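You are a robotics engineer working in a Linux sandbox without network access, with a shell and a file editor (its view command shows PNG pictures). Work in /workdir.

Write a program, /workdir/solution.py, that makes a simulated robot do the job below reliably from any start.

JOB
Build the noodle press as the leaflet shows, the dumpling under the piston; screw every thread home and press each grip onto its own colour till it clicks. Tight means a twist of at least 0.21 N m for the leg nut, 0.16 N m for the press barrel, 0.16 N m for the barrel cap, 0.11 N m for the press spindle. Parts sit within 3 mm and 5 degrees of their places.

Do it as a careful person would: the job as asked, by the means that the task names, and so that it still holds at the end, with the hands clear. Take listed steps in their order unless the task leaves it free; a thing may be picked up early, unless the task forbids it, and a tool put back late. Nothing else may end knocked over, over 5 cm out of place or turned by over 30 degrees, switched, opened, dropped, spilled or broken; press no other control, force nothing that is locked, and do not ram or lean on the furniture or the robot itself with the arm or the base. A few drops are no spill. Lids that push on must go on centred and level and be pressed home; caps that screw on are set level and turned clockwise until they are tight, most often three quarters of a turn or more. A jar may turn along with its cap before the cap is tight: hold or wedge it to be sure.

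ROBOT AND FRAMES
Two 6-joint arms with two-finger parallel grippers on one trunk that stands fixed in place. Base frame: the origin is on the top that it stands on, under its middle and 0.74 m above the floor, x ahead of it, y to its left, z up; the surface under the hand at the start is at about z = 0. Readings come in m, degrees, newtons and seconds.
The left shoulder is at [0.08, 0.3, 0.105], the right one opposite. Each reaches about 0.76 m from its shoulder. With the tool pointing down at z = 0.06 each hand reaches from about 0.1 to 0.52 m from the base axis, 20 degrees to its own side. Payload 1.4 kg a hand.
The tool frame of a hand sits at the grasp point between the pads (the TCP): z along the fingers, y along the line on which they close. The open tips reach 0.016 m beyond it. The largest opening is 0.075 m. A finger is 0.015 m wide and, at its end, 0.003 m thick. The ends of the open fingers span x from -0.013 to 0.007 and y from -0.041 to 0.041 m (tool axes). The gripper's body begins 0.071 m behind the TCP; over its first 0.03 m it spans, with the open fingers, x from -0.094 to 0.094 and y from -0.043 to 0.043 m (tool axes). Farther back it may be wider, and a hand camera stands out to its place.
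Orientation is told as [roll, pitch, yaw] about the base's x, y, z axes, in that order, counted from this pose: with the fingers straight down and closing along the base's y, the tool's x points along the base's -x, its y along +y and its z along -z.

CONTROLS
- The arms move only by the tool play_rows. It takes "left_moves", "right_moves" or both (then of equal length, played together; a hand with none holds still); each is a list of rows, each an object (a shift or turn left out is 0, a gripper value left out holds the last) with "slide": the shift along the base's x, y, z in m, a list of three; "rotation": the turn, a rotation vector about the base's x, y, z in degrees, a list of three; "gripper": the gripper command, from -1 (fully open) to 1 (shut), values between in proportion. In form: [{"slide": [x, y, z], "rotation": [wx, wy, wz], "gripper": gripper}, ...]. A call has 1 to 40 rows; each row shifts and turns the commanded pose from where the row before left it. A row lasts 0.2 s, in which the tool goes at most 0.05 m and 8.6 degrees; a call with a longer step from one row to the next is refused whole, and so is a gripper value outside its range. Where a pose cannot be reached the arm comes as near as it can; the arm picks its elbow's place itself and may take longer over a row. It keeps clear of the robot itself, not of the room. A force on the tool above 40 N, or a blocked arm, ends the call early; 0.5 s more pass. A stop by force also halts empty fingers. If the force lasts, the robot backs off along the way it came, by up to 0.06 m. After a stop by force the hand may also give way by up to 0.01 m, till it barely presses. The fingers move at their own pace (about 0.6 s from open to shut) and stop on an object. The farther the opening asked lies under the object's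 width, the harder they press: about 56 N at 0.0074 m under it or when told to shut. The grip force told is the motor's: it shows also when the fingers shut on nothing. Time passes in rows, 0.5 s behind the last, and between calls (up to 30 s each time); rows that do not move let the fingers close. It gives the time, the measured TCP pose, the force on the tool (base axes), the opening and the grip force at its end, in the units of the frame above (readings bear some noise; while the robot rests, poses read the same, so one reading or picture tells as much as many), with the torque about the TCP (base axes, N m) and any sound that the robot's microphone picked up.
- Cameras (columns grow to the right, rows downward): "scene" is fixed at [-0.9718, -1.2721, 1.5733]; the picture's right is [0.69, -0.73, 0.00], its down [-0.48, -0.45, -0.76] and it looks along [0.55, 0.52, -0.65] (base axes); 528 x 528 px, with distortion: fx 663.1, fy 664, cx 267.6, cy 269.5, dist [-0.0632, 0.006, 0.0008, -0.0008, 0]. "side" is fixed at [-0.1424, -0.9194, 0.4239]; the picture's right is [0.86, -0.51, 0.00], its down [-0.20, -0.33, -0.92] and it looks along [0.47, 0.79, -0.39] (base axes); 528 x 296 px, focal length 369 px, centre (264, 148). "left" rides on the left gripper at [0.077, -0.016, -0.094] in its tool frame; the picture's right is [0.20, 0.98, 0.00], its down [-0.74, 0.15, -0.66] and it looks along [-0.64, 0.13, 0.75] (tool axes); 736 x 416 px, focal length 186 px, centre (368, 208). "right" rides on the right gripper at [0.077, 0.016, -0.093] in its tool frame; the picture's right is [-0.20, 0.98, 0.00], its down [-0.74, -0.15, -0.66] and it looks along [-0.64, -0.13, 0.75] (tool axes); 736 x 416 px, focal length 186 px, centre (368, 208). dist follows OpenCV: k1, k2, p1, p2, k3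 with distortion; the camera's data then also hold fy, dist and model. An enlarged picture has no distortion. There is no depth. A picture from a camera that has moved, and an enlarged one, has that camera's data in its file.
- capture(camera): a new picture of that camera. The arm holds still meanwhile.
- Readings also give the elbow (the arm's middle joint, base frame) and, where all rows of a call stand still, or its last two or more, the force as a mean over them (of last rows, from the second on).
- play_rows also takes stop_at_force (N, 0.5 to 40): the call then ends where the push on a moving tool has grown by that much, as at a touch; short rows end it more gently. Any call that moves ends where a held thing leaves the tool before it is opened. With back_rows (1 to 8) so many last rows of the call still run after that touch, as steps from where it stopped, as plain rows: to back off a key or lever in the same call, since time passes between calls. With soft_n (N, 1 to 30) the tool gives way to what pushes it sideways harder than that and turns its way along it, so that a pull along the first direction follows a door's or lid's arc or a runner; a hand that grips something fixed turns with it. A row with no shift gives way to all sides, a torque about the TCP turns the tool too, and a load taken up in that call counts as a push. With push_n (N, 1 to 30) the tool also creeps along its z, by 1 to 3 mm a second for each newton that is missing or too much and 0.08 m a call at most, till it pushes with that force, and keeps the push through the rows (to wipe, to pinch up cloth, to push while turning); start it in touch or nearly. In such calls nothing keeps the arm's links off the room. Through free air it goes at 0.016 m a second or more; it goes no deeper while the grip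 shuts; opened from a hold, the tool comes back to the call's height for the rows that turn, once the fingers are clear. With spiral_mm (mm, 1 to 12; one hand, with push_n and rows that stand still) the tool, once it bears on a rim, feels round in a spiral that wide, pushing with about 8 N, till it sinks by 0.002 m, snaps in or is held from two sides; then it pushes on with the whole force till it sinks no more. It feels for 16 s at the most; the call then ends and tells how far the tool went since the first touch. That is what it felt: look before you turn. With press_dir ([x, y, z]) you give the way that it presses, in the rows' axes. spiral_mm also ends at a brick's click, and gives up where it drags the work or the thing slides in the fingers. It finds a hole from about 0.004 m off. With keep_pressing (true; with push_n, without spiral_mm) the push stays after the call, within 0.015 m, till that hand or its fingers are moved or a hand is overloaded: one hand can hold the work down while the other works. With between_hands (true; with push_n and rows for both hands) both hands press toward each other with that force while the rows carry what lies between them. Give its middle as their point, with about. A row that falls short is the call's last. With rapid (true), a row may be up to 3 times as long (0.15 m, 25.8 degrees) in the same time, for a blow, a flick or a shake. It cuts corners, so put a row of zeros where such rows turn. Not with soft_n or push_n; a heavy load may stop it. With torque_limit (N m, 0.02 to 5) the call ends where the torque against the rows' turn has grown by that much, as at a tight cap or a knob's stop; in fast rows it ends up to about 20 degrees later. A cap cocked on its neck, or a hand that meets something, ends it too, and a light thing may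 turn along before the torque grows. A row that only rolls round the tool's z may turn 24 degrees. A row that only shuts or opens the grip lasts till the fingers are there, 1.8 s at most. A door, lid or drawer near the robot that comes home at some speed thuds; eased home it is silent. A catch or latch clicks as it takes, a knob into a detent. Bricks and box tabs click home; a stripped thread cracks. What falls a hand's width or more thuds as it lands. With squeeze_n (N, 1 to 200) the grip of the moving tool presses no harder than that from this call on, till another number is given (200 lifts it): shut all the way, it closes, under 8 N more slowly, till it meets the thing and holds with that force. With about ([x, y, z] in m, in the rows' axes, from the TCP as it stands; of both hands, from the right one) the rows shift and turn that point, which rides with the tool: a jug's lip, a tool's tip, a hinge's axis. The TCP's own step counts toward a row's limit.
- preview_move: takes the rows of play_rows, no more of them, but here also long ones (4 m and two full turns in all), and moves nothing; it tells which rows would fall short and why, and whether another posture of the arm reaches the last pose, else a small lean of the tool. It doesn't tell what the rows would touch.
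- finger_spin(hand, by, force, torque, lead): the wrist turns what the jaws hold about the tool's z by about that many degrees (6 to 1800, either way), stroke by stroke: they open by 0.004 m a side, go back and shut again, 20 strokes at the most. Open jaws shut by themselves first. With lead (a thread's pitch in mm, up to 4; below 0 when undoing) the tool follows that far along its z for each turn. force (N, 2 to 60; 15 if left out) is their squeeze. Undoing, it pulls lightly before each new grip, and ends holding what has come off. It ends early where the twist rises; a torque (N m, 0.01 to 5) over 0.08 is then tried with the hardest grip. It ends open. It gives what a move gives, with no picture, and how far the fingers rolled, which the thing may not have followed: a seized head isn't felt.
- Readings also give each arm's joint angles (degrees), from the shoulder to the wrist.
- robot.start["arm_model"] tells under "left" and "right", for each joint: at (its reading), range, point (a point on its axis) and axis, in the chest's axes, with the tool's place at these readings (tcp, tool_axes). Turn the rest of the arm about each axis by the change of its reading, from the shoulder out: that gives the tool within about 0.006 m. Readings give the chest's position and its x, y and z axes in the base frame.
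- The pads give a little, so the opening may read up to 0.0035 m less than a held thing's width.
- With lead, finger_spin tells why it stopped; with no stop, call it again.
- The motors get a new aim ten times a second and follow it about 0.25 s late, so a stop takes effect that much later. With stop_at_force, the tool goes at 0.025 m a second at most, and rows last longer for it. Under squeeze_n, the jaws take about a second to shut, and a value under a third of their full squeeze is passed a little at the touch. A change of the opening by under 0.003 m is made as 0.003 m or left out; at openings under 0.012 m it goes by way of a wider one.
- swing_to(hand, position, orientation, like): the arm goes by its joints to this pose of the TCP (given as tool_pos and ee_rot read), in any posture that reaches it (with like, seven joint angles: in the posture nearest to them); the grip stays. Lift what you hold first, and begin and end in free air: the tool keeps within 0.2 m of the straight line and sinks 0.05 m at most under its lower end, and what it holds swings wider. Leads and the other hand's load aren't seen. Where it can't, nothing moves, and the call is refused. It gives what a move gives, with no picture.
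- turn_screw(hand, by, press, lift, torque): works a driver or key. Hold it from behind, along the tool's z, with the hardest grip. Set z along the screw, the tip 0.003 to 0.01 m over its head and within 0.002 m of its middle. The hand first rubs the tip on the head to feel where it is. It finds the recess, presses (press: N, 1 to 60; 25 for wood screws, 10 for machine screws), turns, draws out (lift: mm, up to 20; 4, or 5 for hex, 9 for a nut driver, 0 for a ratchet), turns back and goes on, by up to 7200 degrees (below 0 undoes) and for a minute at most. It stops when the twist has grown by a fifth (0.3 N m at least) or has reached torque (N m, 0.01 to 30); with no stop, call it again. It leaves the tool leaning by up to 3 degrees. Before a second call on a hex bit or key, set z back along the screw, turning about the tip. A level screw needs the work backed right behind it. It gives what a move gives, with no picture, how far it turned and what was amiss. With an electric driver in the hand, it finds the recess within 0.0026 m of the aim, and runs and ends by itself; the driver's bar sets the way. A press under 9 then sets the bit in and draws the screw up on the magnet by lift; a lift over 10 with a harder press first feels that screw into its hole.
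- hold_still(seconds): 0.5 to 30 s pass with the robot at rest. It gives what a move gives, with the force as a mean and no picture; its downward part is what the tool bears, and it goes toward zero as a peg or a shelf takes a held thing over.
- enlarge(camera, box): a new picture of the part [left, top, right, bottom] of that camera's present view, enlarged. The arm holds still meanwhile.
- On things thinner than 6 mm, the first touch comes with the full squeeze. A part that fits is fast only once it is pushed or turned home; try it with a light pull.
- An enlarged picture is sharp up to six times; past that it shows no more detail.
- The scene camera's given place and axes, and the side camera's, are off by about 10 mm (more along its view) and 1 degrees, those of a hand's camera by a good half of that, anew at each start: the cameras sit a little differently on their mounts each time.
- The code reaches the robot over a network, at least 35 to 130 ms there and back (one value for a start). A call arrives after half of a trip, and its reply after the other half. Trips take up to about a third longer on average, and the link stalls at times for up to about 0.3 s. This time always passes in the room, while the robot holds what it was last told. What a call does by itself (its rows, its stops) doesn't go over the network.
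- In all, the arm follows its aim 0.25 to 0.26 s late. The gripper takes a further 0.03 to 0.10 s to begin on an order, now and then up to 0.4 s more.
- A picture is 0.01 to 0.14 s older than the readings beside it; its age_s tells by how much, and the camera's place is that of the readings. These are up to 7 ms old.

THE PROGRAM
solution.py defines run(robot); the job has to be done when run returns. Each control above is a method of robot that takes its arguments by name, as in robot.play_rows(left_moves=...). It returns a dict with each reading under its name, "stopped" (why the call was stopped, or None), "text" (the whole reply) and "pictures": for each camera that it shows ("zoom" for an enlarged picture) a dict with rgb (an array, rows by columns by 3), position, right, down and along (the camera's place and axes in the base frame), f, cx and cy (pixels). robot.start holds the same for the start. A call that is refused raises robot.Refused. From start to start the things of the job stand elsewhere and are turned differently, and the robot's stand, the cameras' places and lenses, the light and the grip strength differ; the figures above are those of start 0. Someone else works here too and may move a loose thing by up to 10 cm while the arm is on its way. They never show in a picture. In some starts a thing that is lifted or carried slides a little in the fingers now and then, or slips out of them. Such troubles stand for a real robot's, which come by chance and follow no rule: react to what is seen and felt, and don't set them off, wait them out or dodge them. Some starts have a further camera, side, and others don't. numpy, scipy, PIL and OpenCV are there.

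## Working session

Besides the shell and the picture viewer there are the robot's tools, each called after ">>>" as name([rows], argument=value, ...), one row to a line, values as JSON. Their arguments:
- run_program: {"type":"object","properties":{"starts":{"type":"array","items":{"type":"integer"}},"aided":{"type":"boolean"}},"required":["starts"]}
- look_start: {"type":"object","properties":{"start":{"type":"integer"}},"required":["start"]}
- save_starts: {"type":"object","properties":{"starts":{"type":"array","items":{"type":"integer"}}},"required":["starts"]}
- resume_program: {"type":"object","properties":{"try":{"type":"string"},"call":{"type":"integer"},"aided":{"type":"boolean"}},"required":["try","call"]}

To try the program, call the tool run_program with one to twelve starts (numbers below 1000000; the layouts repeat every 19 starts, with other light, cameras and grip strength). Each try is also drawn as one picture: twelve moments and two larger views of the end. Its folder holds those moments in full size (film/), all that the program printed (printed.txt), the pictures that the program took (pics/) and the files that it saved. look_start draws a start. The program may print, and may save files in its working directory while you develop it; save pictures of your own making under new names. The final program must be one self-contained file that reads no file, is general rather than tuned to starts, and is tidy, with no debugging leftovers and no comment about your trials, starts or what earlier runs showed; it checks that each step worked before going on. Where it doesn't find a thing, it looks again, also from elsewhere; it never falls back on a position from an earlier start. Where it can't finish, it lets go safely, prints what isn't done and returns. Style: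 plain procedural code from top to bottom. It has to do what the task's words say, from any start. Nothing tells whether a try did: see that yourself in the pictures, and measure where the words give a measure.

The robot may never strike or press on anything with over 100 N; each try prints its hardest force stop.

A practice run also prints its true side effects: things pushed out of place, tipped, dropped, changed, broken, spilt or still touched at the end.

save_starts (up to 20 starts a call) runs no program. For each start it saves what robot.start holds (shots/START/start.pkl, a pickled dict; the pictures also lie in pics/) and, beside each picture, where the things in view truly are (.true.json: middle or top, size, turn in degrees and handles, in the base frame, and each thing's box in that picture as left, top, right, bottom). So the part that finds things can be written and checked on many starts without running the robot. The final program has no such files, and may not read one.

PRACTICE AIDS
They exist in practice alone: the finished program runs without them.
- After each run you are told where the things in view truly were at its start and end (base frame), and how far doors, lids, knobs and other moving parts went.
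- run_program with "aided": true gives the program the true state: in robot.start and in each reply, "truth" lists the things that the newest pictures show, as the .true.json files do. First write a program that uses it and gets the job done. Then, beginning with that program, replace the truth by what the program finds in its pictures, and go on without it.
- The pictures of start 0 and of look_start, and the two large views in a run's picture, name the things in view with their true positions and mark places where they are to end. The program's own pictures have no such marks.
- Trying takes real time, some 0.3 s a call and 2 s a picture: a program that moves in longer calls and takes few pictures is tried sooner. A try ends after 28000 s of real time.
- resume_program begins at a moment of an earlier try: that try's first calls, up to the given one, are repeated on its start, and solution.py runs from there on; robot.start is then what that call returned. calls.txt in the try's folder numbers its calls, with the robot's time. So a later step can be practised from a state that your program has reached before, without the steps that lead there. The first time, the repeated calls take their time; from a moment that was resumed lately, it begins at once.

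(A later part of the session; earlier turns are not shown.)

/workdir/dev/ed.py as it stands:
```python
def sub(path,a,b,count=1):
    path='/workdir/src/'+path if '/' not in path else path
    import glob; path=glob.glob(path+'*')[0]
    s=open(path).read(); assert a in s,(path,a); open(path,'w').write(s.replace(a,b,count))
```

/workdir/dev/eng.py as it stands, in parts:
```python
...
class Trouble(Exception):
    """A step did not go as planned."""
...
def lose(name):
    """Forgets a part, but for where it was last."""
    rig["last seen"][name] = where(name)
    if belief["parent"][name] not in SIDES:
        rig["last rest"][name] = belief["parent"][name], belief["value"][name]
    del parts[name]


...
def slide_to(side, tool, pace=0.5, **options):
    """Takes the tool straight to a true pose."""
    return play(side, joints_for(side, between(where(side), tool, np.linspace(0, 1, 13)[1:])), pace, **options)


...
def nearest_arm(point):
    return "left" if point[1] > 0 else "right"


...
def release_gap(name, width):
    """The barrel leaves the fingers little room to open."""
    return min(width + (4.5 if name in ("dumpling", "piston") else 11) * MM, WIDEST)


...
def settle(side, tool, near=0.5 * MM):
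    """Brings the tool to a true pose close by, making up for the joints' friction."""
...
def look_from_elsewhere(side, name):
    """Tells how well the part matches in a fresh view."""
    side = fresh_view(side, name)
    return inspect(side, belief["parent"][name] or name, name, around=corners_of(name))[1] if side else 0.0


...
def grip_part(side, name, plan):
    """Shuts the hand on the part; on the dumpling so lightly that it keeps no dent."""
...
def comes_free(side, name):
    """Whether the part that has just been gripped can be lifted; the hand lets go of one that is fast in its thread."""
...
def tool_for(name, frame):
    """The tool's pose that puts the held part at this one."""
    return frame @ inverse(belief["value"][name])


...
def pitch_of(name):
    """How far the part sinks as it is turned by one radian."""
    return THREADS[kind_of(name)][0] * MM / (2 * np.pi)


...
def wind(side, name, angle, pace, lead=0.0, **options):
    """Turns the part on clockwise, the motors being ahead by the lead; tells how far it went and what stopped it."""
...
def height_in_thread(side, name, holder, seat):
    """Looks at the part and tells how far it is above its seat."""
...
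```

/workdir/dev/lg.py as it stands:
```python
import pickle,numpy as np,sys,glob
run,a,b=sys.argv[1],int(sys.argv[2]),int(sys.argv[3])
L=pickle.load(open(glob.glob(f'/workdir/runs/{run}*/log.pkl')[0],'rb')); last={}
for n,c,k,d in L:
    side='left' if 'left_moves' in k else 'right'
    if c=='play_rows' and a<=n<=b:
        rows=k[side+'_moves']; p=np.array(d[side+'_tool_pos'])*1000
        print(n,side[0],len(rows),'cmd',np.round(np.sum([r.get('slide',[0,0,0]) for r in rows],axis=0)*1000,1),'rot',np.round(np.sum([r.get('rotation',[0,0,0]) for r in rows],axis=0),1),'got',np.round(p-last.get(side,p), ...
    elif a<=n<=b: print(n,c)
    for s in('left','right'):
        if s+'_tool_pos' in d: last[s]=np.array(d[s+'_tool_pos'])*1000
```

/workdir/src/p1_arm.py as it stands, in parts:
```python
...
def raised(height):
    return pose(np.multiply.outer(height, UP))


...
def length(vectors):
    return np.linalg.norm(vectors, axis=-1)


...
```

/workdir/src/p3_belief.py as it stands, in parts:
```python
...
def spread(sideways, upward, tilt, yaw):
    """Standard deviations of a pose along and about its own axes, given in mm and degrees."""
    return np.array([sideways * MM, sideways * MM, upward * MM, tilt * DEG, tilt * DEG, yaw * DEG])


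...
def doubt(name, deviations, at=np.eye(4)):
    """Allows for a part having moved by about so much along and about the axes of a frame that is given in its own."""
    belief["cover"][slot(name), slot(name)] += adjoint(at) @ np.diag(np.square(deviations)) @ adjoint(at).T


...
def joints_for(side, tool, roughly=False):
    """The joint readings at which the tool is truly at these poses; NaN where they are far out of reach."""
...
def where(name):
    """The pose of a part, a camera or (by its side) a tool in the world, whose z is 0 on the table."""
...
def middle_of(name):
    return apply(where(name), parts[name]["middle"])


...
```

```bash
cd /workdir && cp -r src dev/src_bak_104 && PYTHONPATH=dev:$PYTHONPATH python - <<'E'
from ed import sub
# 1
sub('pa','''    if name == "dumpling":
        settle(side, tool_for(name, where(holder) @ seat @ raised(ENTRIES[name][1] * MM)))
    let_go''','''    if name == "dumpling":
        settle(side, lowest_release(side, name, where(holder) @ seat))
    let_go''')
sub('pa','''def put_in(name, holder, seats):''','''def lowest_release(side, name, frame):
    """The lowest tool pose over the dumpling's place at which the opening fingers stay clear of the barrel."""
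    tools = tool_for(name, frame @ raised(np.arange(52, 64, 0.5) * MM))
    free = clearance(side, joints_for(side, tools), release_gap(name, arms[side]["held width"])) > 1.5 * MM
    return tools[np.argmax(np.r_[free[:-1], True])]


def put_in(name, holder, seats):''')
sub('pa','> 2.4 * MM','> 2.6 * MM')
# 2
sub('p5','''    gaps = np.minimum(centres[..., 2] - rig["floor"], wall - centres[..., 0])
    for ball in rig["unseen"]:
        gaps = np.minimum(gaps, length(centres - ball[:3]) - ball[3])
''','''    gaps = np.minimum(centres[..., 2], wall - centres[..., 0])
''')
sub('p5','''    result[reachable] = np.minimum(np.minimum((gaps - radii).min(axis=1), own), 0.035)
''','''    result[reachable] = np.min([(gaps - radii).min(axis=1), room_from_unseen(balls), own], axis=0, initial=0.035)
''')
sub('p5','''def clearance(side, joints''','''def room_from_unseen(balls):
    """How far balls are from where missing parts may be; within that, room shrinks slowly so that known things still count."""
    gaps = [balls[..., 2] - rig["floor"], *(length(balls[..., :3] - ball[:3]) - ball[3] for ball in rig["unseen"])]
    room = (np.min(gaps, axis=0) - balls[..., 3]).min(axis=1)
    return np.maximum(room, 0.01 + room / 10)


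def clearance(side, joints''')
# 3
sub('pa','''    for slack in (1.5, 8, 20):
        doubt("base", spread(slack, 0, 0, 0.7 * slack))
        if look_from_elsewhere(nearest_arm(middle_of("base")), "base") > 0.65:
            return
''','''    match = 0.0
    for slack in (1.5, 8, 20):
        doubt("base", spread(slack, 0, 0, 0.7 * slack))
        match = max(match, look_from_elsewhere(nearest_arm(middle_of("base")), "base"))
        if match > 0.65:
            return
    if match < SEEN:
        lose("base")
        raise Trouble("the base is no longer where it was")
''')
# 4
sub('p9','''        height_in_thread(side, name, holder, seat)
        wind(side, name, plan["sweep"], 0.8, gap=0, squeeze_n=200)
        grip_part(side, name, plan)
        if comes_free(side, name):
            slide_to(side, raised(OVER_DUMPLING - 5 * MM) @ where(side), 0.15)
''','''        height = height_in_thread(side, name, holder, seat)
        if rig["unscrewed"] > 4.3 * MM:
            height = max(height, rig["unscrewed"])
        rig["unscrewed"] = height - wind(side, name, plan["sweep"], 0.8, gap=0, squeeze_n=200)[0] * pitch_of(name)
        if rig["unscrewed"] > 6.8 * MM:
            grip_part(side, name, plan)
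            slide_to(side, raised(OVER_DUMPLING - 5 * MM) @ where(side), 0.15)
''')
sub('p9','''    """Turns the barrel out of its thread, stroke by stroke, and lifts it over the dumpling; tells the arm."""''','''    """Turns the barrel out of its thread and lifts it over the dumpling; tells the arm.

    It may sink back once it is free, so the last of the way is counted and not judged by its height.
    """''')
sub('pa','''    del rig["done"]["barrel"], rig["done"]["dumpling"]
''','''    del rig["done"]["barrel"], rig["done"]["dumpling"]
    rig["unscrewed"] = 0.0
''')
E
grep -h -A14 "landed askew" runs/104_start{0,6,4,10}/trace.txt | cut -c1-170 | head -120
```

```text
dumpling: it has landed askew
   [1018 t1432] height -0.1
   [1019 t1438] wind -150/-150 tilt 15 z95.5 F[-6 -1  0] T-0.10 g54.6 [([0.271, -0.11], -151.0, 0, 0.095)]
   [1024 t1445] pull True [ 0.8  0.8  0.5 -0.9] F[-6  2  4] T-0.03 g54.7 [([0.271, -0.11, 0.018], -90.0, 0, [0.0, 0.036])]
   [1027 t1449] height 1.1
   [1028 t1456] wind -150/-150 tilt 24 z97.4 F[-5 -2  0] T-0.06 g54.2 [([0.272, -0.11], 1.0, 1, 0.096)]
   [1033 t1462] pull True [ 0.4  0.4  0.2 -0.6] F[-2  0  2] T-0.05 g54.2 [([0.271, -0.11, 0.018], -90.0, 0, [0.0, 0.036])]
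   [1036 t1466] height 1.6
   [1037 t1472] wind -145/-145 tilt 23 z98.1 F[-4 -1  0] T-0.09 g54.6 [([0.271, -0.11], 146.0, 1, 0.097)]
   [1042 t1479] pull True [ 0.5  0.4  0.1 -0.8] F[0 2 3] T-0.01 g54.6 [([0.271, -0.11, 0.018], -90.0, 0, [0.0, 0.036])]
   [1045 t1482] height 2.2
   [1046 t1489] wind -145/-145 tilt 22 z98.5 F[-5  0 -1] T-0.10 g53.7 [([0.271, -0.11], -69.0, 0, 0.097)]
   [1051 t1495] pull True [ 0.7  0.3  0.1 -0.4] F[-4  0  4] T-0.03 g53.7 [([0.271, -0.11, 0.018], -90.0, 0, [0.0, 0.036])]
   [1054 t1500] height 3.0
   [1055 t1506] wind -145/-145 tilt 23 z99.1 F[-6 -2  0] T-0.06 g54.6 [([0.271, -0.11], 78.0, 0, 0.098)]
--
dumpling: it has landed askew
   [1359 t1978] height 0.1
   [1360 t1984] wind -149/-150 tilt 15 z95.6 F[-1 -1 -1] T-0.09 g53.7 [([0.271, -0.109], -73.0, 0, 0.095)]
   [1365 t1991] pull True [ 0.4  0.3  0.2 -0.7] F[0 0 4] T0.00 g53.7 [([0.271, -0.11, 0.018], -90.0, 0, [0.0, 0.036])]
   [1368 t1995] height 0.7
   [1369 t2001] wind -150/-150 tilt 23 z96.2 F[-5 -2  0] T-0.08 g54.4 [([0.271, -0.109], 76.0, 0, 0.096)]
   [1374 t2008] pull True [ 0.5  0.2  0.5 -0.4] F[-4  2  2] T0.00 g54.4 [([0.271, -0.11, 0.018], -90.0, 0, [0.0, 0.036])]
   [1377 t2012] height 1.7
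   [1378 t2019] wind -150/-150 tilt 23 z97.2 F[-5 -1  0] T-0.04 g53.9 [([0.271, -0.109], -134.0, 0, 0.097)]
   [1383 t2025] pull True [ 0.7  0.4  0.5 -0.2] F[-3  1  4] T-0.05 g53.9 [([0.271, -0.11, 0.018], -90.0, 0, [0.0, 0.036])]
   [1386 t2030] height 2.6
   [1387 t2036] wind -150/-150 tilt 22 z98.0 F[-4 -1  0] T-0.09 g54.6 [([0.271, -0.109], 17.0, 0, 0.097)]
   [1392 t2043] pull True [ 0.6  0.5  0.5 -0.5] F[-3  1  3] T-0.01 g54.6 [([0.271, -0.11, 0.018], -90.0, 0, [0.0, 0.036])]
   [1395 t2047] height 3.4
   [1396 t2054] wind -150/-150 tilt 22 z98.8 F[-4  1  0] T-0.07 g54.2 [([0.271, -0.109], 165.0, 0, 0.098)]
--
dumpling: it has landed askew
   [1661 t2447] height 0.1
   [1662 t2453] wind -149/-150 tilt 23 z95.6 F[-2  0  0] T-0.09 g54.6 [([0.271, -0.109], 34.0, 0, 0.095)]
   [1667 t2460] pull True [ 0.5  0.1  0.1 -0.6] F[0 0 4] T-0.07 g54.6 [([0.271, -0.11, 0.018], -90.0, 0, [0.0, 0.036])]
   [1670 t2464] height 0.9
   [1671 t2470] wind -150/-150 tilt 22 z96.4 F[-4  0  0] T-0.08 g53.7 [([0.271, -0.109], -177.0, 0, 0.096)]
   [1676 t2476] pull True [ 0.9  0.2  0.3 -0.5] F[-4  2  6] T-0.02 g53.7 [([0.271, -0.11, 0.018], -90.0, 0, [0.0, 0.036])]
   [1679 t2481] height 1.7
   [1680 t2487] wind -149/-150 tilt 23 z97.1 F[-1  0  0] T-0.12 g54.2 [([0.271, -0.109], -27.0, 0, 0.097)]
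   [1685 t2494] pull True [ 0.7  0.3  0.5 -0.5] F[-4  0  3] T-0.08 g54.2 [([0.271, -0.11, 0.018], -90.0, 0, [0.0, 0.036])]
   [1689 t2500] height 2.4
   [1690 t2506] wind -150/-150 tilt 30 z97.8 F[-3  2  0] T-0.05 g53.7 [([0.271, -0.11], 118.0, 0, 0.097)]
   [1695 t2512] pull True [ 0.8  0.3  0.2 -0.6] F[-2  2  3] T-0.03 g53.7 [([0.271, -0.11, 0.018], -90.0, 0, [0.0, 0.036])]
   [1698 t2516] height 3.1
   [1699 t2523] wind -150/-150 tilt 30 z98.6 F[-2  1  1] T-0.07 g54.1 [([0.271, -0.11], -105.0, 0, 0.098)]
--
dumpling: it has landed askew
   [1827 t2702] height -0.0
   [1828 t2708] wind -150/-150 tilt 23 z95.6 F[-2  1  0] T-0.07 g54.2 [([0.295, -0.152], 44.0, 0, 0.095)]
   [1833 t2715] pull True [ 0.5  0.1  0.2 -0.8] F[-1  1 -1] T-0.03 g54.2 [([0.295, -0.152, 0.018], -80.0, 0, [0.0, 0.036])]
   [1836 t2718] height 0.8
   [1837 t2725] wind -149/-150 tilt 22 z96.4 F[-2 -1  0] T-0.09 g53.7 [([0.295, -0.152], -166.0, 0, 0.096)]
   [1842 t2731] pull True [ 0.9  0.9  0.4 -0.5] F[-5  1  2] T0.00 g53.7 [([0.295, -0.152, 0.018], -80.0, 0, [0.0, 0.036])]
   [1845 t2736] height 1.7
   [1846 t2742] wind -150/-150 tilt 23 z97.2 F[-5  0  0] T-0.06 g54.6 [([0.295, -0.152], -15.0, 0, 0.097)]
   [1851 t2749] pull True [ 0.9  0.4  0.3 -0.7] F[-4  0  0] T0.03 g54.6 [([0.295, -0.152, 0.018], -80.0, 0, [0.0, 0.036])]
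   [1854 t2753] height 2.5
   [1855 t2760] wind -149/-150 tilt 23 z98.0 F[-3  0  0] T-0.06 g54.6 [([0.295, -0.152], 134.0, 0, 0.097)]
   [1860 t2766] pull True [ 1.1  1.   0.5 -0.4] F[-2  2  2] T-0.03 g54.6 [([0.295, -0.152, 0.018], -80.0, 0, [0.0, 0.036])]
   [1863 t2770] height 3.2
   [1864 t2777] wind -150/-150 tilt 22 z98.7 F[-6 -1  0] T-0.06 g53.7 [([0.295, -0.152], -75.0, 0, 0.098)]
--
dumpling: it has landed askew
   [2376 t3368] height 0.0
   [2377 t3374] wind -149/-150 tilt 22 z95.5 F[-1  0  0] T-0.08 g54.2 [([0.294, -0.152], 153.0, 0, 0.095)]
   [2382 t3380] pull True [ 0.3  0.3 -0.  -0.8] F[3 1 7] T0.08 g54.2 [([0.295, -0.152, 0.018], -80.0, 0, [0.0, 0.036])]
   [2385 t3385] height 0.8
   [2386 t3392] wind -149/-150 tilt 22 z96.2 F[-2  0  0] T-0.07 g54.1 [([0.294, -0.152], -57.0, 0, 0.096)]
   [2391 t3398] pull True [ 0.5  0.9  0.3 -0.7] F[-3  1  1] T-0.05 g54.1 [([0.295, -0.152, 0.018], -80.0, 0, [0.0, 0.036])]
   [2394 t3402] height 1.7
   [2395 t3408] wind -150/-150 tilt 23 z97.1 F[0 3 3] T-0.08 g54.6 [([0.295, -0.152], 93.0, 0, 0.097)]
   [2400 t3415] pull True [ 0.8  0.6  0.7 -0.3] F[-2  1  3] T0.00 g54.6 [([0.295, -0.152, 0.018], -80.0, 0, [0.0, 0.036])]
   [2404 t3420] height 2.3
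   [2405 t3426] wind -150/-150 tilt 30 z97.7 F[-3  0  0] T-0.08 g54.2 [([0.295, -0.152], -121.0, 0, 0.097)]
   [2410 t3432] pull True [ 0.5  0.3  0.7 -0.5] F[-2  0  3] T-0.06 g54.2 [([0.295, -0.152, 0.018], -80.0, 0, [0.0, 0.036])]
   [2413 t3436] height 3.1
   [2414 t3443] wind -150/-150 tilt 30 z98.4 F[-6 -2  0] T-0.05 g53.7 [([0.295, -0.153], 18.0, 1, 0.098)]
--
dumpling: it has landed askew
   [863 t1278] height -0.2
   [864 t1284] wind -144/-145 tilt 23 z94.9 F[1 0 0] T-0.08 g53.7 [([0.293, 0.064], 5.0, 0, 0.095)]
   [869 t1290] pull True [ 0.4  0.1  0.2 -0.7] F[4 0 3] T0.03 g53.7 [([0.293, 0.064, 0.018], -2.0, 0, [0.0, 0.036])]
   [872 t1295] height 0.6
   [873 t1301] wind -145/-145 tilt 22 z95.7 F[-1  2  0] T-0.07 g54.5 [([0.293, 0.064], 151.0, 0, 0.096)]
   [878 t1308] pull True [ 0.5 -0.1 -0.1 -0.7] F[-1  1  7] T0.01 g54.5 [([0.293, 0.064, 0.018], -2.0, 0, [0.0, 0.036])]
   [882 t1313] height 1.4
   [883 t1319] wind -145/-145 tilt 22 z96.5 F[-2  1  0] T-0.07 g54.0 [([0.293, 0.064], -65.0, 0, 0.096)]
   [888 t1326] pull True [ 0.9  0.2  0.  -0.7] F[2 1 2] T0.04 g54.0 [([0.293, 0.064, 0.018], -2.0, 0, [0.0, 0.036])]
   [891 t1330] height 2.2
   [892 t1336] wind -144/-145 tilt 30 z97.2 F[-1  3  0] T-0.07 g54.2 [([0.293, 0.064], 74.0, 0, 0.097)]
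   [897 t1343] pull True [ 0.8  0.3  0.2 -0.7] F[-1  1  3] T-0.03 g54.0 [([0.293, 0.064, 0.018], -2.0, 0, [0.0, 0.036])]
   [900 t1347] height 2.9
   [901 t1353] wind -144/-145 tilt 30 z98.0 F[0 3 1] T-0.10 g54.0 [([0.293, 0.064], -151.0, 0, 0.098)]
--
dumpling: it has landed askew
   [1175 t1782] height -0.1
   [1176 t1789] wind -145/-145 tilt 30 z95.1 F[0 3 0] T-0.05 g53.7 [([0.294, 0.064], 76.0, 0, 0.095)]
   [1181 t1795] pull True [ 0.4  0.2 -0.  -0.8] F[2 0 7] T-0.05 g53.7 [([0.293, 0.064, 0.018], -1.0, 0, [0.0, 0.036])]
   [1184 t1800] height 0.7
   [1185 t1806] wind -144/-145 tilt 30 z95.8 F[0 2 0] T-0.10 g54.0 [([0.294, 0.064], -153.0, 0, 0.096)]
   [1190 t1813] pull True [ 0.6  0.2  0.1 -0.7] F[2 0 4] T0.02 g54.0 [([0.293, 0.064, 0.018], -1.0, 0, [0.0, 0.036])]
   [1193 t1817] height 1.4
   [1194 t1823] wind -145/-145 tilt 30 z96.5 F[-2  3  0] T-0.07 g53.7 [([0.294, 0.064], -17.0, 0, 0.096)]
   [1199 t1830] pull True [ 0.7 -0.   0.1 -0.7] F[1 0 4] T-0.07 g53.7 [([0.293, 0.064, 0.018], -1.0, 0, [0.0, 0.036])]
   [1202 t1833] height 2.1
   [1203 t1840] wind -144/-145 tilt 30 z97.2 F[-2  1  0] T-0.12 g54.0 [([0.294, 0.064], 120.0, 0, 0.097)]
   [1208 t1846] pull True [ 0.5  0.1 -0.  -0.5] F[ 2 -1  3] T0.00 g54.0 [([0.293, 0.064, 0.018], -1.0, 0, [0.0, 0.036])]
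   [1211 t1850] height 2.8
   [1212 t1857] wind -145/-145 tilt 30 z98.0 F[-2  1  1] T-0.08 g53.7 [([0.294, 0.064], -102.0, 0, 0.098)]
--
dumpling: it has landed askew
   [1561 t2390] height -0.2
   [1562 t2396] wind -144/-145 tilt 30 z95.0 F[0 2 0] T-0.06 g54.5 [([0.294, 0.064], 131.0, 0, 0.095)]
   [1567 t2403] pull True [ 0.3 -0.   0.  -0.6] F[ 2 -1  5] T0.05 g54.5 [([0.293, 0.064, 0.018], -1.0, 0, [0.0, 0.036])]
   [1571 t2408] height 0.7
   [1572 t2414] wind -145/-145 tilt 23 z95.9 F[-1  4  0] T-0.05 g54.2 [([0.294, 0.064], -90.0, 0, 0.096)]
   [1577 t2421] pull True [ 0.7  0.3  0.1 -0.7] F[0 2 0] T-0.06 g54.2 [([0.293, 0.064, 0.018], -1.0, 0, [0.0, 0.036])]
   [1580 t2425] height 1.5
```

```bash
cd /workdir && grep -h -B7 "barrel REMOVED" runs/104_start{0,6,17,10}/trace.txt | sed -e 's/\[(\[[^]]*\], //' -e 's/\[0.0, 0.036\])\]//' | cut -c1-110 | head -90
```

```text
   [1078 t1547] pull True [ 0.6  0.3  0.5 -0.3] F[-3  1  3] T-0.05 g54.6 -90.0, 0, 
   [1081 t1551] height 5.4
   [1082 t1558] wind -145/-145 tilt 23 z101.3 F[-2  0  0] T-0.05 g53.7 155.0, 1, 0.1)]
   [1087 t1564] pull True [ 1.2  1.4  0.7 -1.3] F[-2  0  0] T-0.02 g53.7 -90.0, 0, 
barrel: it does not sit in its thread
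   [1098 t1580] looked from elsewhere base 0.82 -90.0, 0, 0.0)]
   [1101 t1582] looked from elsewhere barrel 0.84 150.0, 9, 0.093)]
[1101 t1582] DONE barrel REMOVED 150.0, 9, 0.093)]
--
   [1419 t2094] pull True [ 1.2  0.6  0.3 -0.4] F[-8 -1  0] T-0.01 g54.6 -90.0, 0, 
   [1422 t2099] height 5.8
   [1423 t2105] wind -145/-145 tilt 23 z101.2 F[-2 -1  0] T-0.03 g54.2 -111.0, 1, 0.1)]
   [1428 t2111] pull True [ 0.8  1.2  0.9 -0.8] F[1 1 2] T0.01 g54.2 -90.0, 0, 
barrel: it does not sit in its thread
   [1438 t2125] looked from elsewhere base 0.91 -90.0, 0, 0.0)]
   [1440 t2127] looked from elsewhere barrel 0.89 -120.0, 9, 0.093)]
[1440 t2127] DONE barrel REMOVED -120.0, 9, 0.093)]
--
   [1714] right hand out of reach, approached as far as the arm can: row 2 (row 2: joint 4 at its end (1 is at
   [1715] right hand out of reach, approached as far as the arm can: row 2 (row 2: joint 4 at its end (1 is at
   [1716] right hand out of reach, approached as far as the arm can: row 2 (row 2: joint 4 at its end (1 is at
   [1717] stopped in row 5 (right hand): the force on the tool passed its limit at 45 N (the readings are from
barrel: the hand met something
   [1718] stopped in row 4 (right hand): the force on the tool passed its limit at 42 N (the readings are from
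barrel: the hand met something
[1718 t2547] FAILED barrel REMOVED -108.0, 3, 0.103)]
--
   [1887 t2818] pull True [ 1.1  0.8  0.3 -0.5] F[-4  2  4] T0.03 g54.6 -80.0, 0, 
   [1890 t2822] height 5.6
   [1891 t2829] wind -145/-145 tilt 30 z101.1 F[-3  1  0] T-0.05 g54.6 7.0, 0, 0.1)]
   [1896 t2835] pull True [ 0.3  1.1  0.9 -0.3] F[ 0 -1  3] T-0.02 g54.6 -80.0, 0, 
barrel: it does not sit in its thread
   [1906 t2850] looked from elsewhere base 0.89 -80.0, 0, 0.0)]
   [1908 t2852] looked from elsewhere barrel 0.90 9.0, 7, 0.092)]
[1908 t2852] DONE barrel REMOVED 9.0, 7, 0.092)]
--
   [2437 t3483] pull True [ 0.6  0.5  0.4 -0.7] F[-1  0  3] T-0.04 g54.1 -80.0, 0, 
   [2440 t3487] height 5.6
   [2441 t3493] wind -145/-145 tilt 23 z100.9 F[-3  1  0] T-0.04 g54.4 75.0, 1, 0.1)]
   [2446 t3500] pull True [ 1.   1.6  1.4 -1.9] F[-2  0  0] T0.00 g54.4 -80.0, 0, 
barrel: it does not sit in its thread
   [2457 t3513] looked from elsewhere base 0.77 -80.0, 0, 0.0)]
   [2460 t3516] looked from elsewhere barrel 0.85 70.0, 8, 0.094)]
[2460 t3516] DONE barrel REMOVED 70.0, 8, 0.094)]
--
   [924 t1394] pull True [ 0.7  0.1  0.1 -0.7] F[ 2 -4  4] T0.05 g54.0 -2.0, 0, 
   [927 t1398] height 5.2
   [928 t1404] wind -145/-145 tilt 38 z100.2 F[0 3 1] T-0.05 g54.5 -111.0, 0, 0.1)]
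   [933 t1411] pull True [ 1.6  0.9  0.1 -1.2] F[ 0 -2  3] T0.00 g54.5 -2.0, 0, 
barrel: it does not sit in its thread
   [943 t1427] looked from elsewhere base 0.85 -2.0, 0, 0.0)]
   [946 t1431] looked from elsewhere barrel 0.82 -129.0, 9, 0.093)]
[946 t1431] DONE barrel REMOVED -129.0, 9, 0.093)]
--
   [1245 t1915] pull True [ 0.5  0.   0.  -0.7] F[ 1 -2  7] T0.06 g54.0 -1.0, 0, 
   [1248 t1920] height 5.3
   [1249 t1926] wind -145/-145 tilt 37 z100.4 F[-1  4  0] T-0.04 g54.2 -28.0, 0, 0.1)]
   [1254 t1933] pull True [ 1.7  2.2  0.4 -1.9] F[ 0 -1  0] T-0.01 g54.2 -1.0, 0, 
barrel: it does not sit in its thread
   [1265 t1949] looked from elsewhere base 0.81 -1.0, 0, 0.0)]
   [1267 t1951] looked from elsewhere barrel 0.87 -53.0, 8, 0.092)]
[1267 t1951] DONE barrel REMOVED -53.0, 8, 0.092)]
--
   [1640 t2540] pull True [ 1.7  0.2  0.1 -1.9] F[ 1 -2  1] T0.02 g54.5 -1.0, 0, 
   [1643 t2544] height 5.6
   [1644 t2551] wind -145/-145 tilt 30 z100.7 F[-2  4  0] T-0.05 g54.5 -178.0, 1, 0.1)]
   [1649 t2557] pull True [ 1.   1.3  1.1 -1.4] F[-1 -2  3] T0.04 g54.5 -1.0, 0, 
barrel: it does not sit in its thread
   [1659 t2570] looked from elsewhere base 0.74 -1.0, 0, 0.0)]
   [1661 t2573] looked from elsewhere barrel 0.89 172.0, 8, 0.092)]
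[1661 t2573] DONE barrel REMOVED 172.0, 8, 0.092)]
--
   [2052 t3183] pull True [ 0.7  0.5  0.8 -0.9] F[-4  6  0] T-0.02 g54.5 -1.0, 0, 
   [2055 t3188] height 5.9
   [2056 t3194] wind -145/-145 tilt 30 z100.9 F[-2  2  0] T-0.05 g54.2 3.0, 0, 0.1)]
   [2061 t3200] pull True [ 1.4  1.4  1.3 -1.5] F[ 0 -2 -2] T0.04 g54.2 -1.0, 0, 
barrel: it does not sit in its thread
   [2071 t3214] looked from elsewhere base 0.85 -1.0, 0, 0.0)]
   [2073 t3217] looked from elsewhere barrel 0.86 -14.0, 9, 0.092)]
[2073 t3217] DONE barrel REMOVED -14.0, 9, 0.092)]
--
   [2440 t3773] pull True [ 0.2  0.  -0.  -0.6] F[2 0 4] T-0.06 g54.0 -1.0, 0, 
   [2443 t3777] height 5.5
   [2444 t3783] wind -145/-145 tilt 30 z100.7 F[-1  4  0] T-0.09 g54.0 101.0, 0, 0.1)]
   [2449 t3789] pull True [ 1.1  1.3  0.8 -1.4] F[ 1 -2  3] T0.02 g54.0 -1.0, 0, 
barrel: it does not sit in its thread
   [2459 t3803] looked from elsewhere base 0.82 -1.0, 0, 0.0)]
   [2461 t3806] looked from elsewhere barrel 0.84 94.0, 9, 0.092)]
[2461 t3806] DONE barrel REMOVED 94.0, 9, 0.092)]
--
```

```bash
cd /workdir && grep -h -B16 "FAILED barrel REMOVED" runs/104_start0/trace.txt | cut -c1-260; python dev/lg.py runs/104_start0 1698 1719 2>&1 | cut -c1-230
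```

```text
   [1707] stopped in row 4 (right hand): the force on the tool passed its limit at 41 N (the readings are from after the stop); the commanded pose is now the measured one
barrel: the hand met something
   [1708] right hand out of reach, approached as far as the arm can: row 3 (row 3: joint 4 at its end (1 is at the shoulder); short by 0.006 m and 0.0 degrees)
   [1709] right hand out of reach, approached as far as the arm can: row 1 (row 1: joint 4 at its end (1 is at the shoulder); short by 0.003 m and 1.0 degrees)
   [1710] right hand out of reach, approached as far as the arm can: row 2 (row 2: joint 4 at its end (1 is at the shoulder); short by 0.007 m and 0.0 degrees)
   [1711] right hand out of reach, approached as far as the arm can: row 2 (row 2: joint 4 at its end (1 is at the shoulder); short by 0.007 m and 0.0 degrees)
   [1712] stopped in row 3 (right hand): the force on the tool passed its limit at 43 N (the readings are from after the stop); the commanded pose is now the measured one
barrel: the hand met something
   [1713] right hand out of reach, approached as far as the arm can: row 2 (row 2: joint 4 at its end (1 is at the shoulder); short by 0.003 m and 0.0 degrees)
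   [1714] right hand out of reach, approached as far as the arm can: row 2 (row 2: joint 4 at its end (1 is at the shoulder); short by 0.007 m and 0.0 degrees)
   [1715] right hand out of reach, approached as far as the arm can: row 2 (row 2: joint 4 at its end (1 is at the shoulder); short by 0.007 m and 0.0 degrees)
   [1716] right hand out of reach, approached as far as the arm can: row 2 (row 2: joint 4 at its end (1 is at the shoulder); short by 0.007 m and 0.0 degrees)
   [1717] stopped in row 5 (right hand): the force on the tool passed its limit at 45 N (the readings are from after the stop); the commanded pose is now the measured one
barrel: the hand met something
   [1718] stopped in row 4 (right hand): the force on the tool passed its limit at 42 N (the readings are from after the stop); the commanded pose is now the measured one
barrel: the hand met something
[1718 t2547] FAILED barrel REMOVED [([0.297, -0.146], -108.0, 3, 0.103)]
Traceback (most recent call last):
  File "/workdir/dev/lg.py", line 3, in <module>
    L=pickle.load(open(glob.glob(f'/workdir/runs/{run}*/log.pkl')[0],'rb')); last={}
                       ~~~~~~~~~~~~~~~~~~~~~~~~~~~~~~~~~~~~~~~~~~^^^
IndexError: list index out of range
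```

```bash
cd /workdir && grep -h -B22 "FAILED barrel REMOVED" runs/104_start0/trace.txt | head -7| cut -c1-200; python dev/lg.py 104_start0 1699 1708 2>&1 | cut -c1-260
```

```text
   [1699 t2523] wind -150/-150 tilt 30 z98.6 F[-2  1  1] T-0.07 g54.1 [([0.271, -0.11], -105.0, 0, 0.098)]
   [1703 t2528] pull False [0.9 0.9 2.4] F[-6  1 -4] T0.01 g54.6 [([0.271, -0.11, 0.018], -90.0, 0, [0.0, 0.036])]
   [1704] stopped in row 6 (right hand): the force on the tool passed its limit at 42 N (the readings are from after the stop); the commanded pose is now the measured one
barrel: the hand met something
   [1705] stopped in row 4 (right hand): the force on the tool passed its limit at 40 N (the readings are from after the stop); the commanded pose is now the measured one
barrel: the hand met something
   [1707] stopped in row 4 (right hand): the force on the tool passed its limit at 41 N (the readings are from after the stop); the commanded pose is now the measured one
1699 r 26 cmd [ 3.2 -4.4 -0.4] rot [  2.4   1.6 150.8] got [ 4.8 -6.9 -0.2] F [-2.5, 0.6, 0.8] gap 0.0541  {'squeeze_n': 200} 
1700 r 1 cmd [0 0 0] rot [0 0 0] got [0. 0. 0.] F [-3.0, 0.1, 1.1] gap 0.0541  {'squeeze_n': 200} 
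1701 r 5 cmd [ 1.  -2.5  3. ] rot [-0.5  0.7 -1.2] got [ 0.9 -0.2  0.9] F [-5.2, 1.7, -5.0] gap 0.0541  {} 
1702 r 4 cmd [ 0.9 -0.2  0.9] rot [0.  0.4 0.3] got [ 0.9 -0.1  0.9] F [-5.4, 0.4, -10.8] gap 0.0541  {} 
1703 r 4 cmd [ 0.9 -0.1  0.9] rot [0.2 0.5 0. ] got [-0.8 -2.7  2.4] F [-5.8, 0.8, -4.5] gap 0.0546  {} 
1704 r 8 cmd [-0.3 -2.8 40.4] rot [-0.2  0.8  0.1] got [  7.3 -18.5   6.6] F [-0.2, -3.4, -1.8] gap 0.0537 stopped in row 6 (right hand): the force on the tool passed its limit at 42 N (the readings are from after the stop); the commanded pose is now the measu
1705 r 4 cmd [-1.5 -1.  15. ] rot [-0.3  0.5  0.1] got [2.5 0.6 1.3] F [-1.4, -2.0, -4.4] gap 0.0537 stopped in row 4 (right hand): the force on the tool passed its limit at 40 N (the readings are from after the stop); the commanded pose is now the measured on
1706 r 4 cmd [-1.5 -1.1 15. ] rot [-0.3  0.5  0.1] got [ 1.9 -4.6  3. ] F [-7.5, -3.1, -37.2] gap 0.0537  {} 
1707 r 4 cmd [ 1.1 -4.2  5.1] rot [-1.6 -0.   0.2] got [ 6.7 -3.3 -1. ] F [0.1, -2.3, -5.4] gap 0.0537 stopped in row 4 (right hand): the force on the tool passed its limit at 41 N (the readings are from after the stop); the commanded pose is now the measured 
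1708 r 4 cmd [-1.5 -1.1 15.1] rot [-0.3  0.5  0.1] got [ 1.3 -0.4  1.6] F [-7.0, -3.1, -30.4] gap 0.0537 out of reach {} 
```

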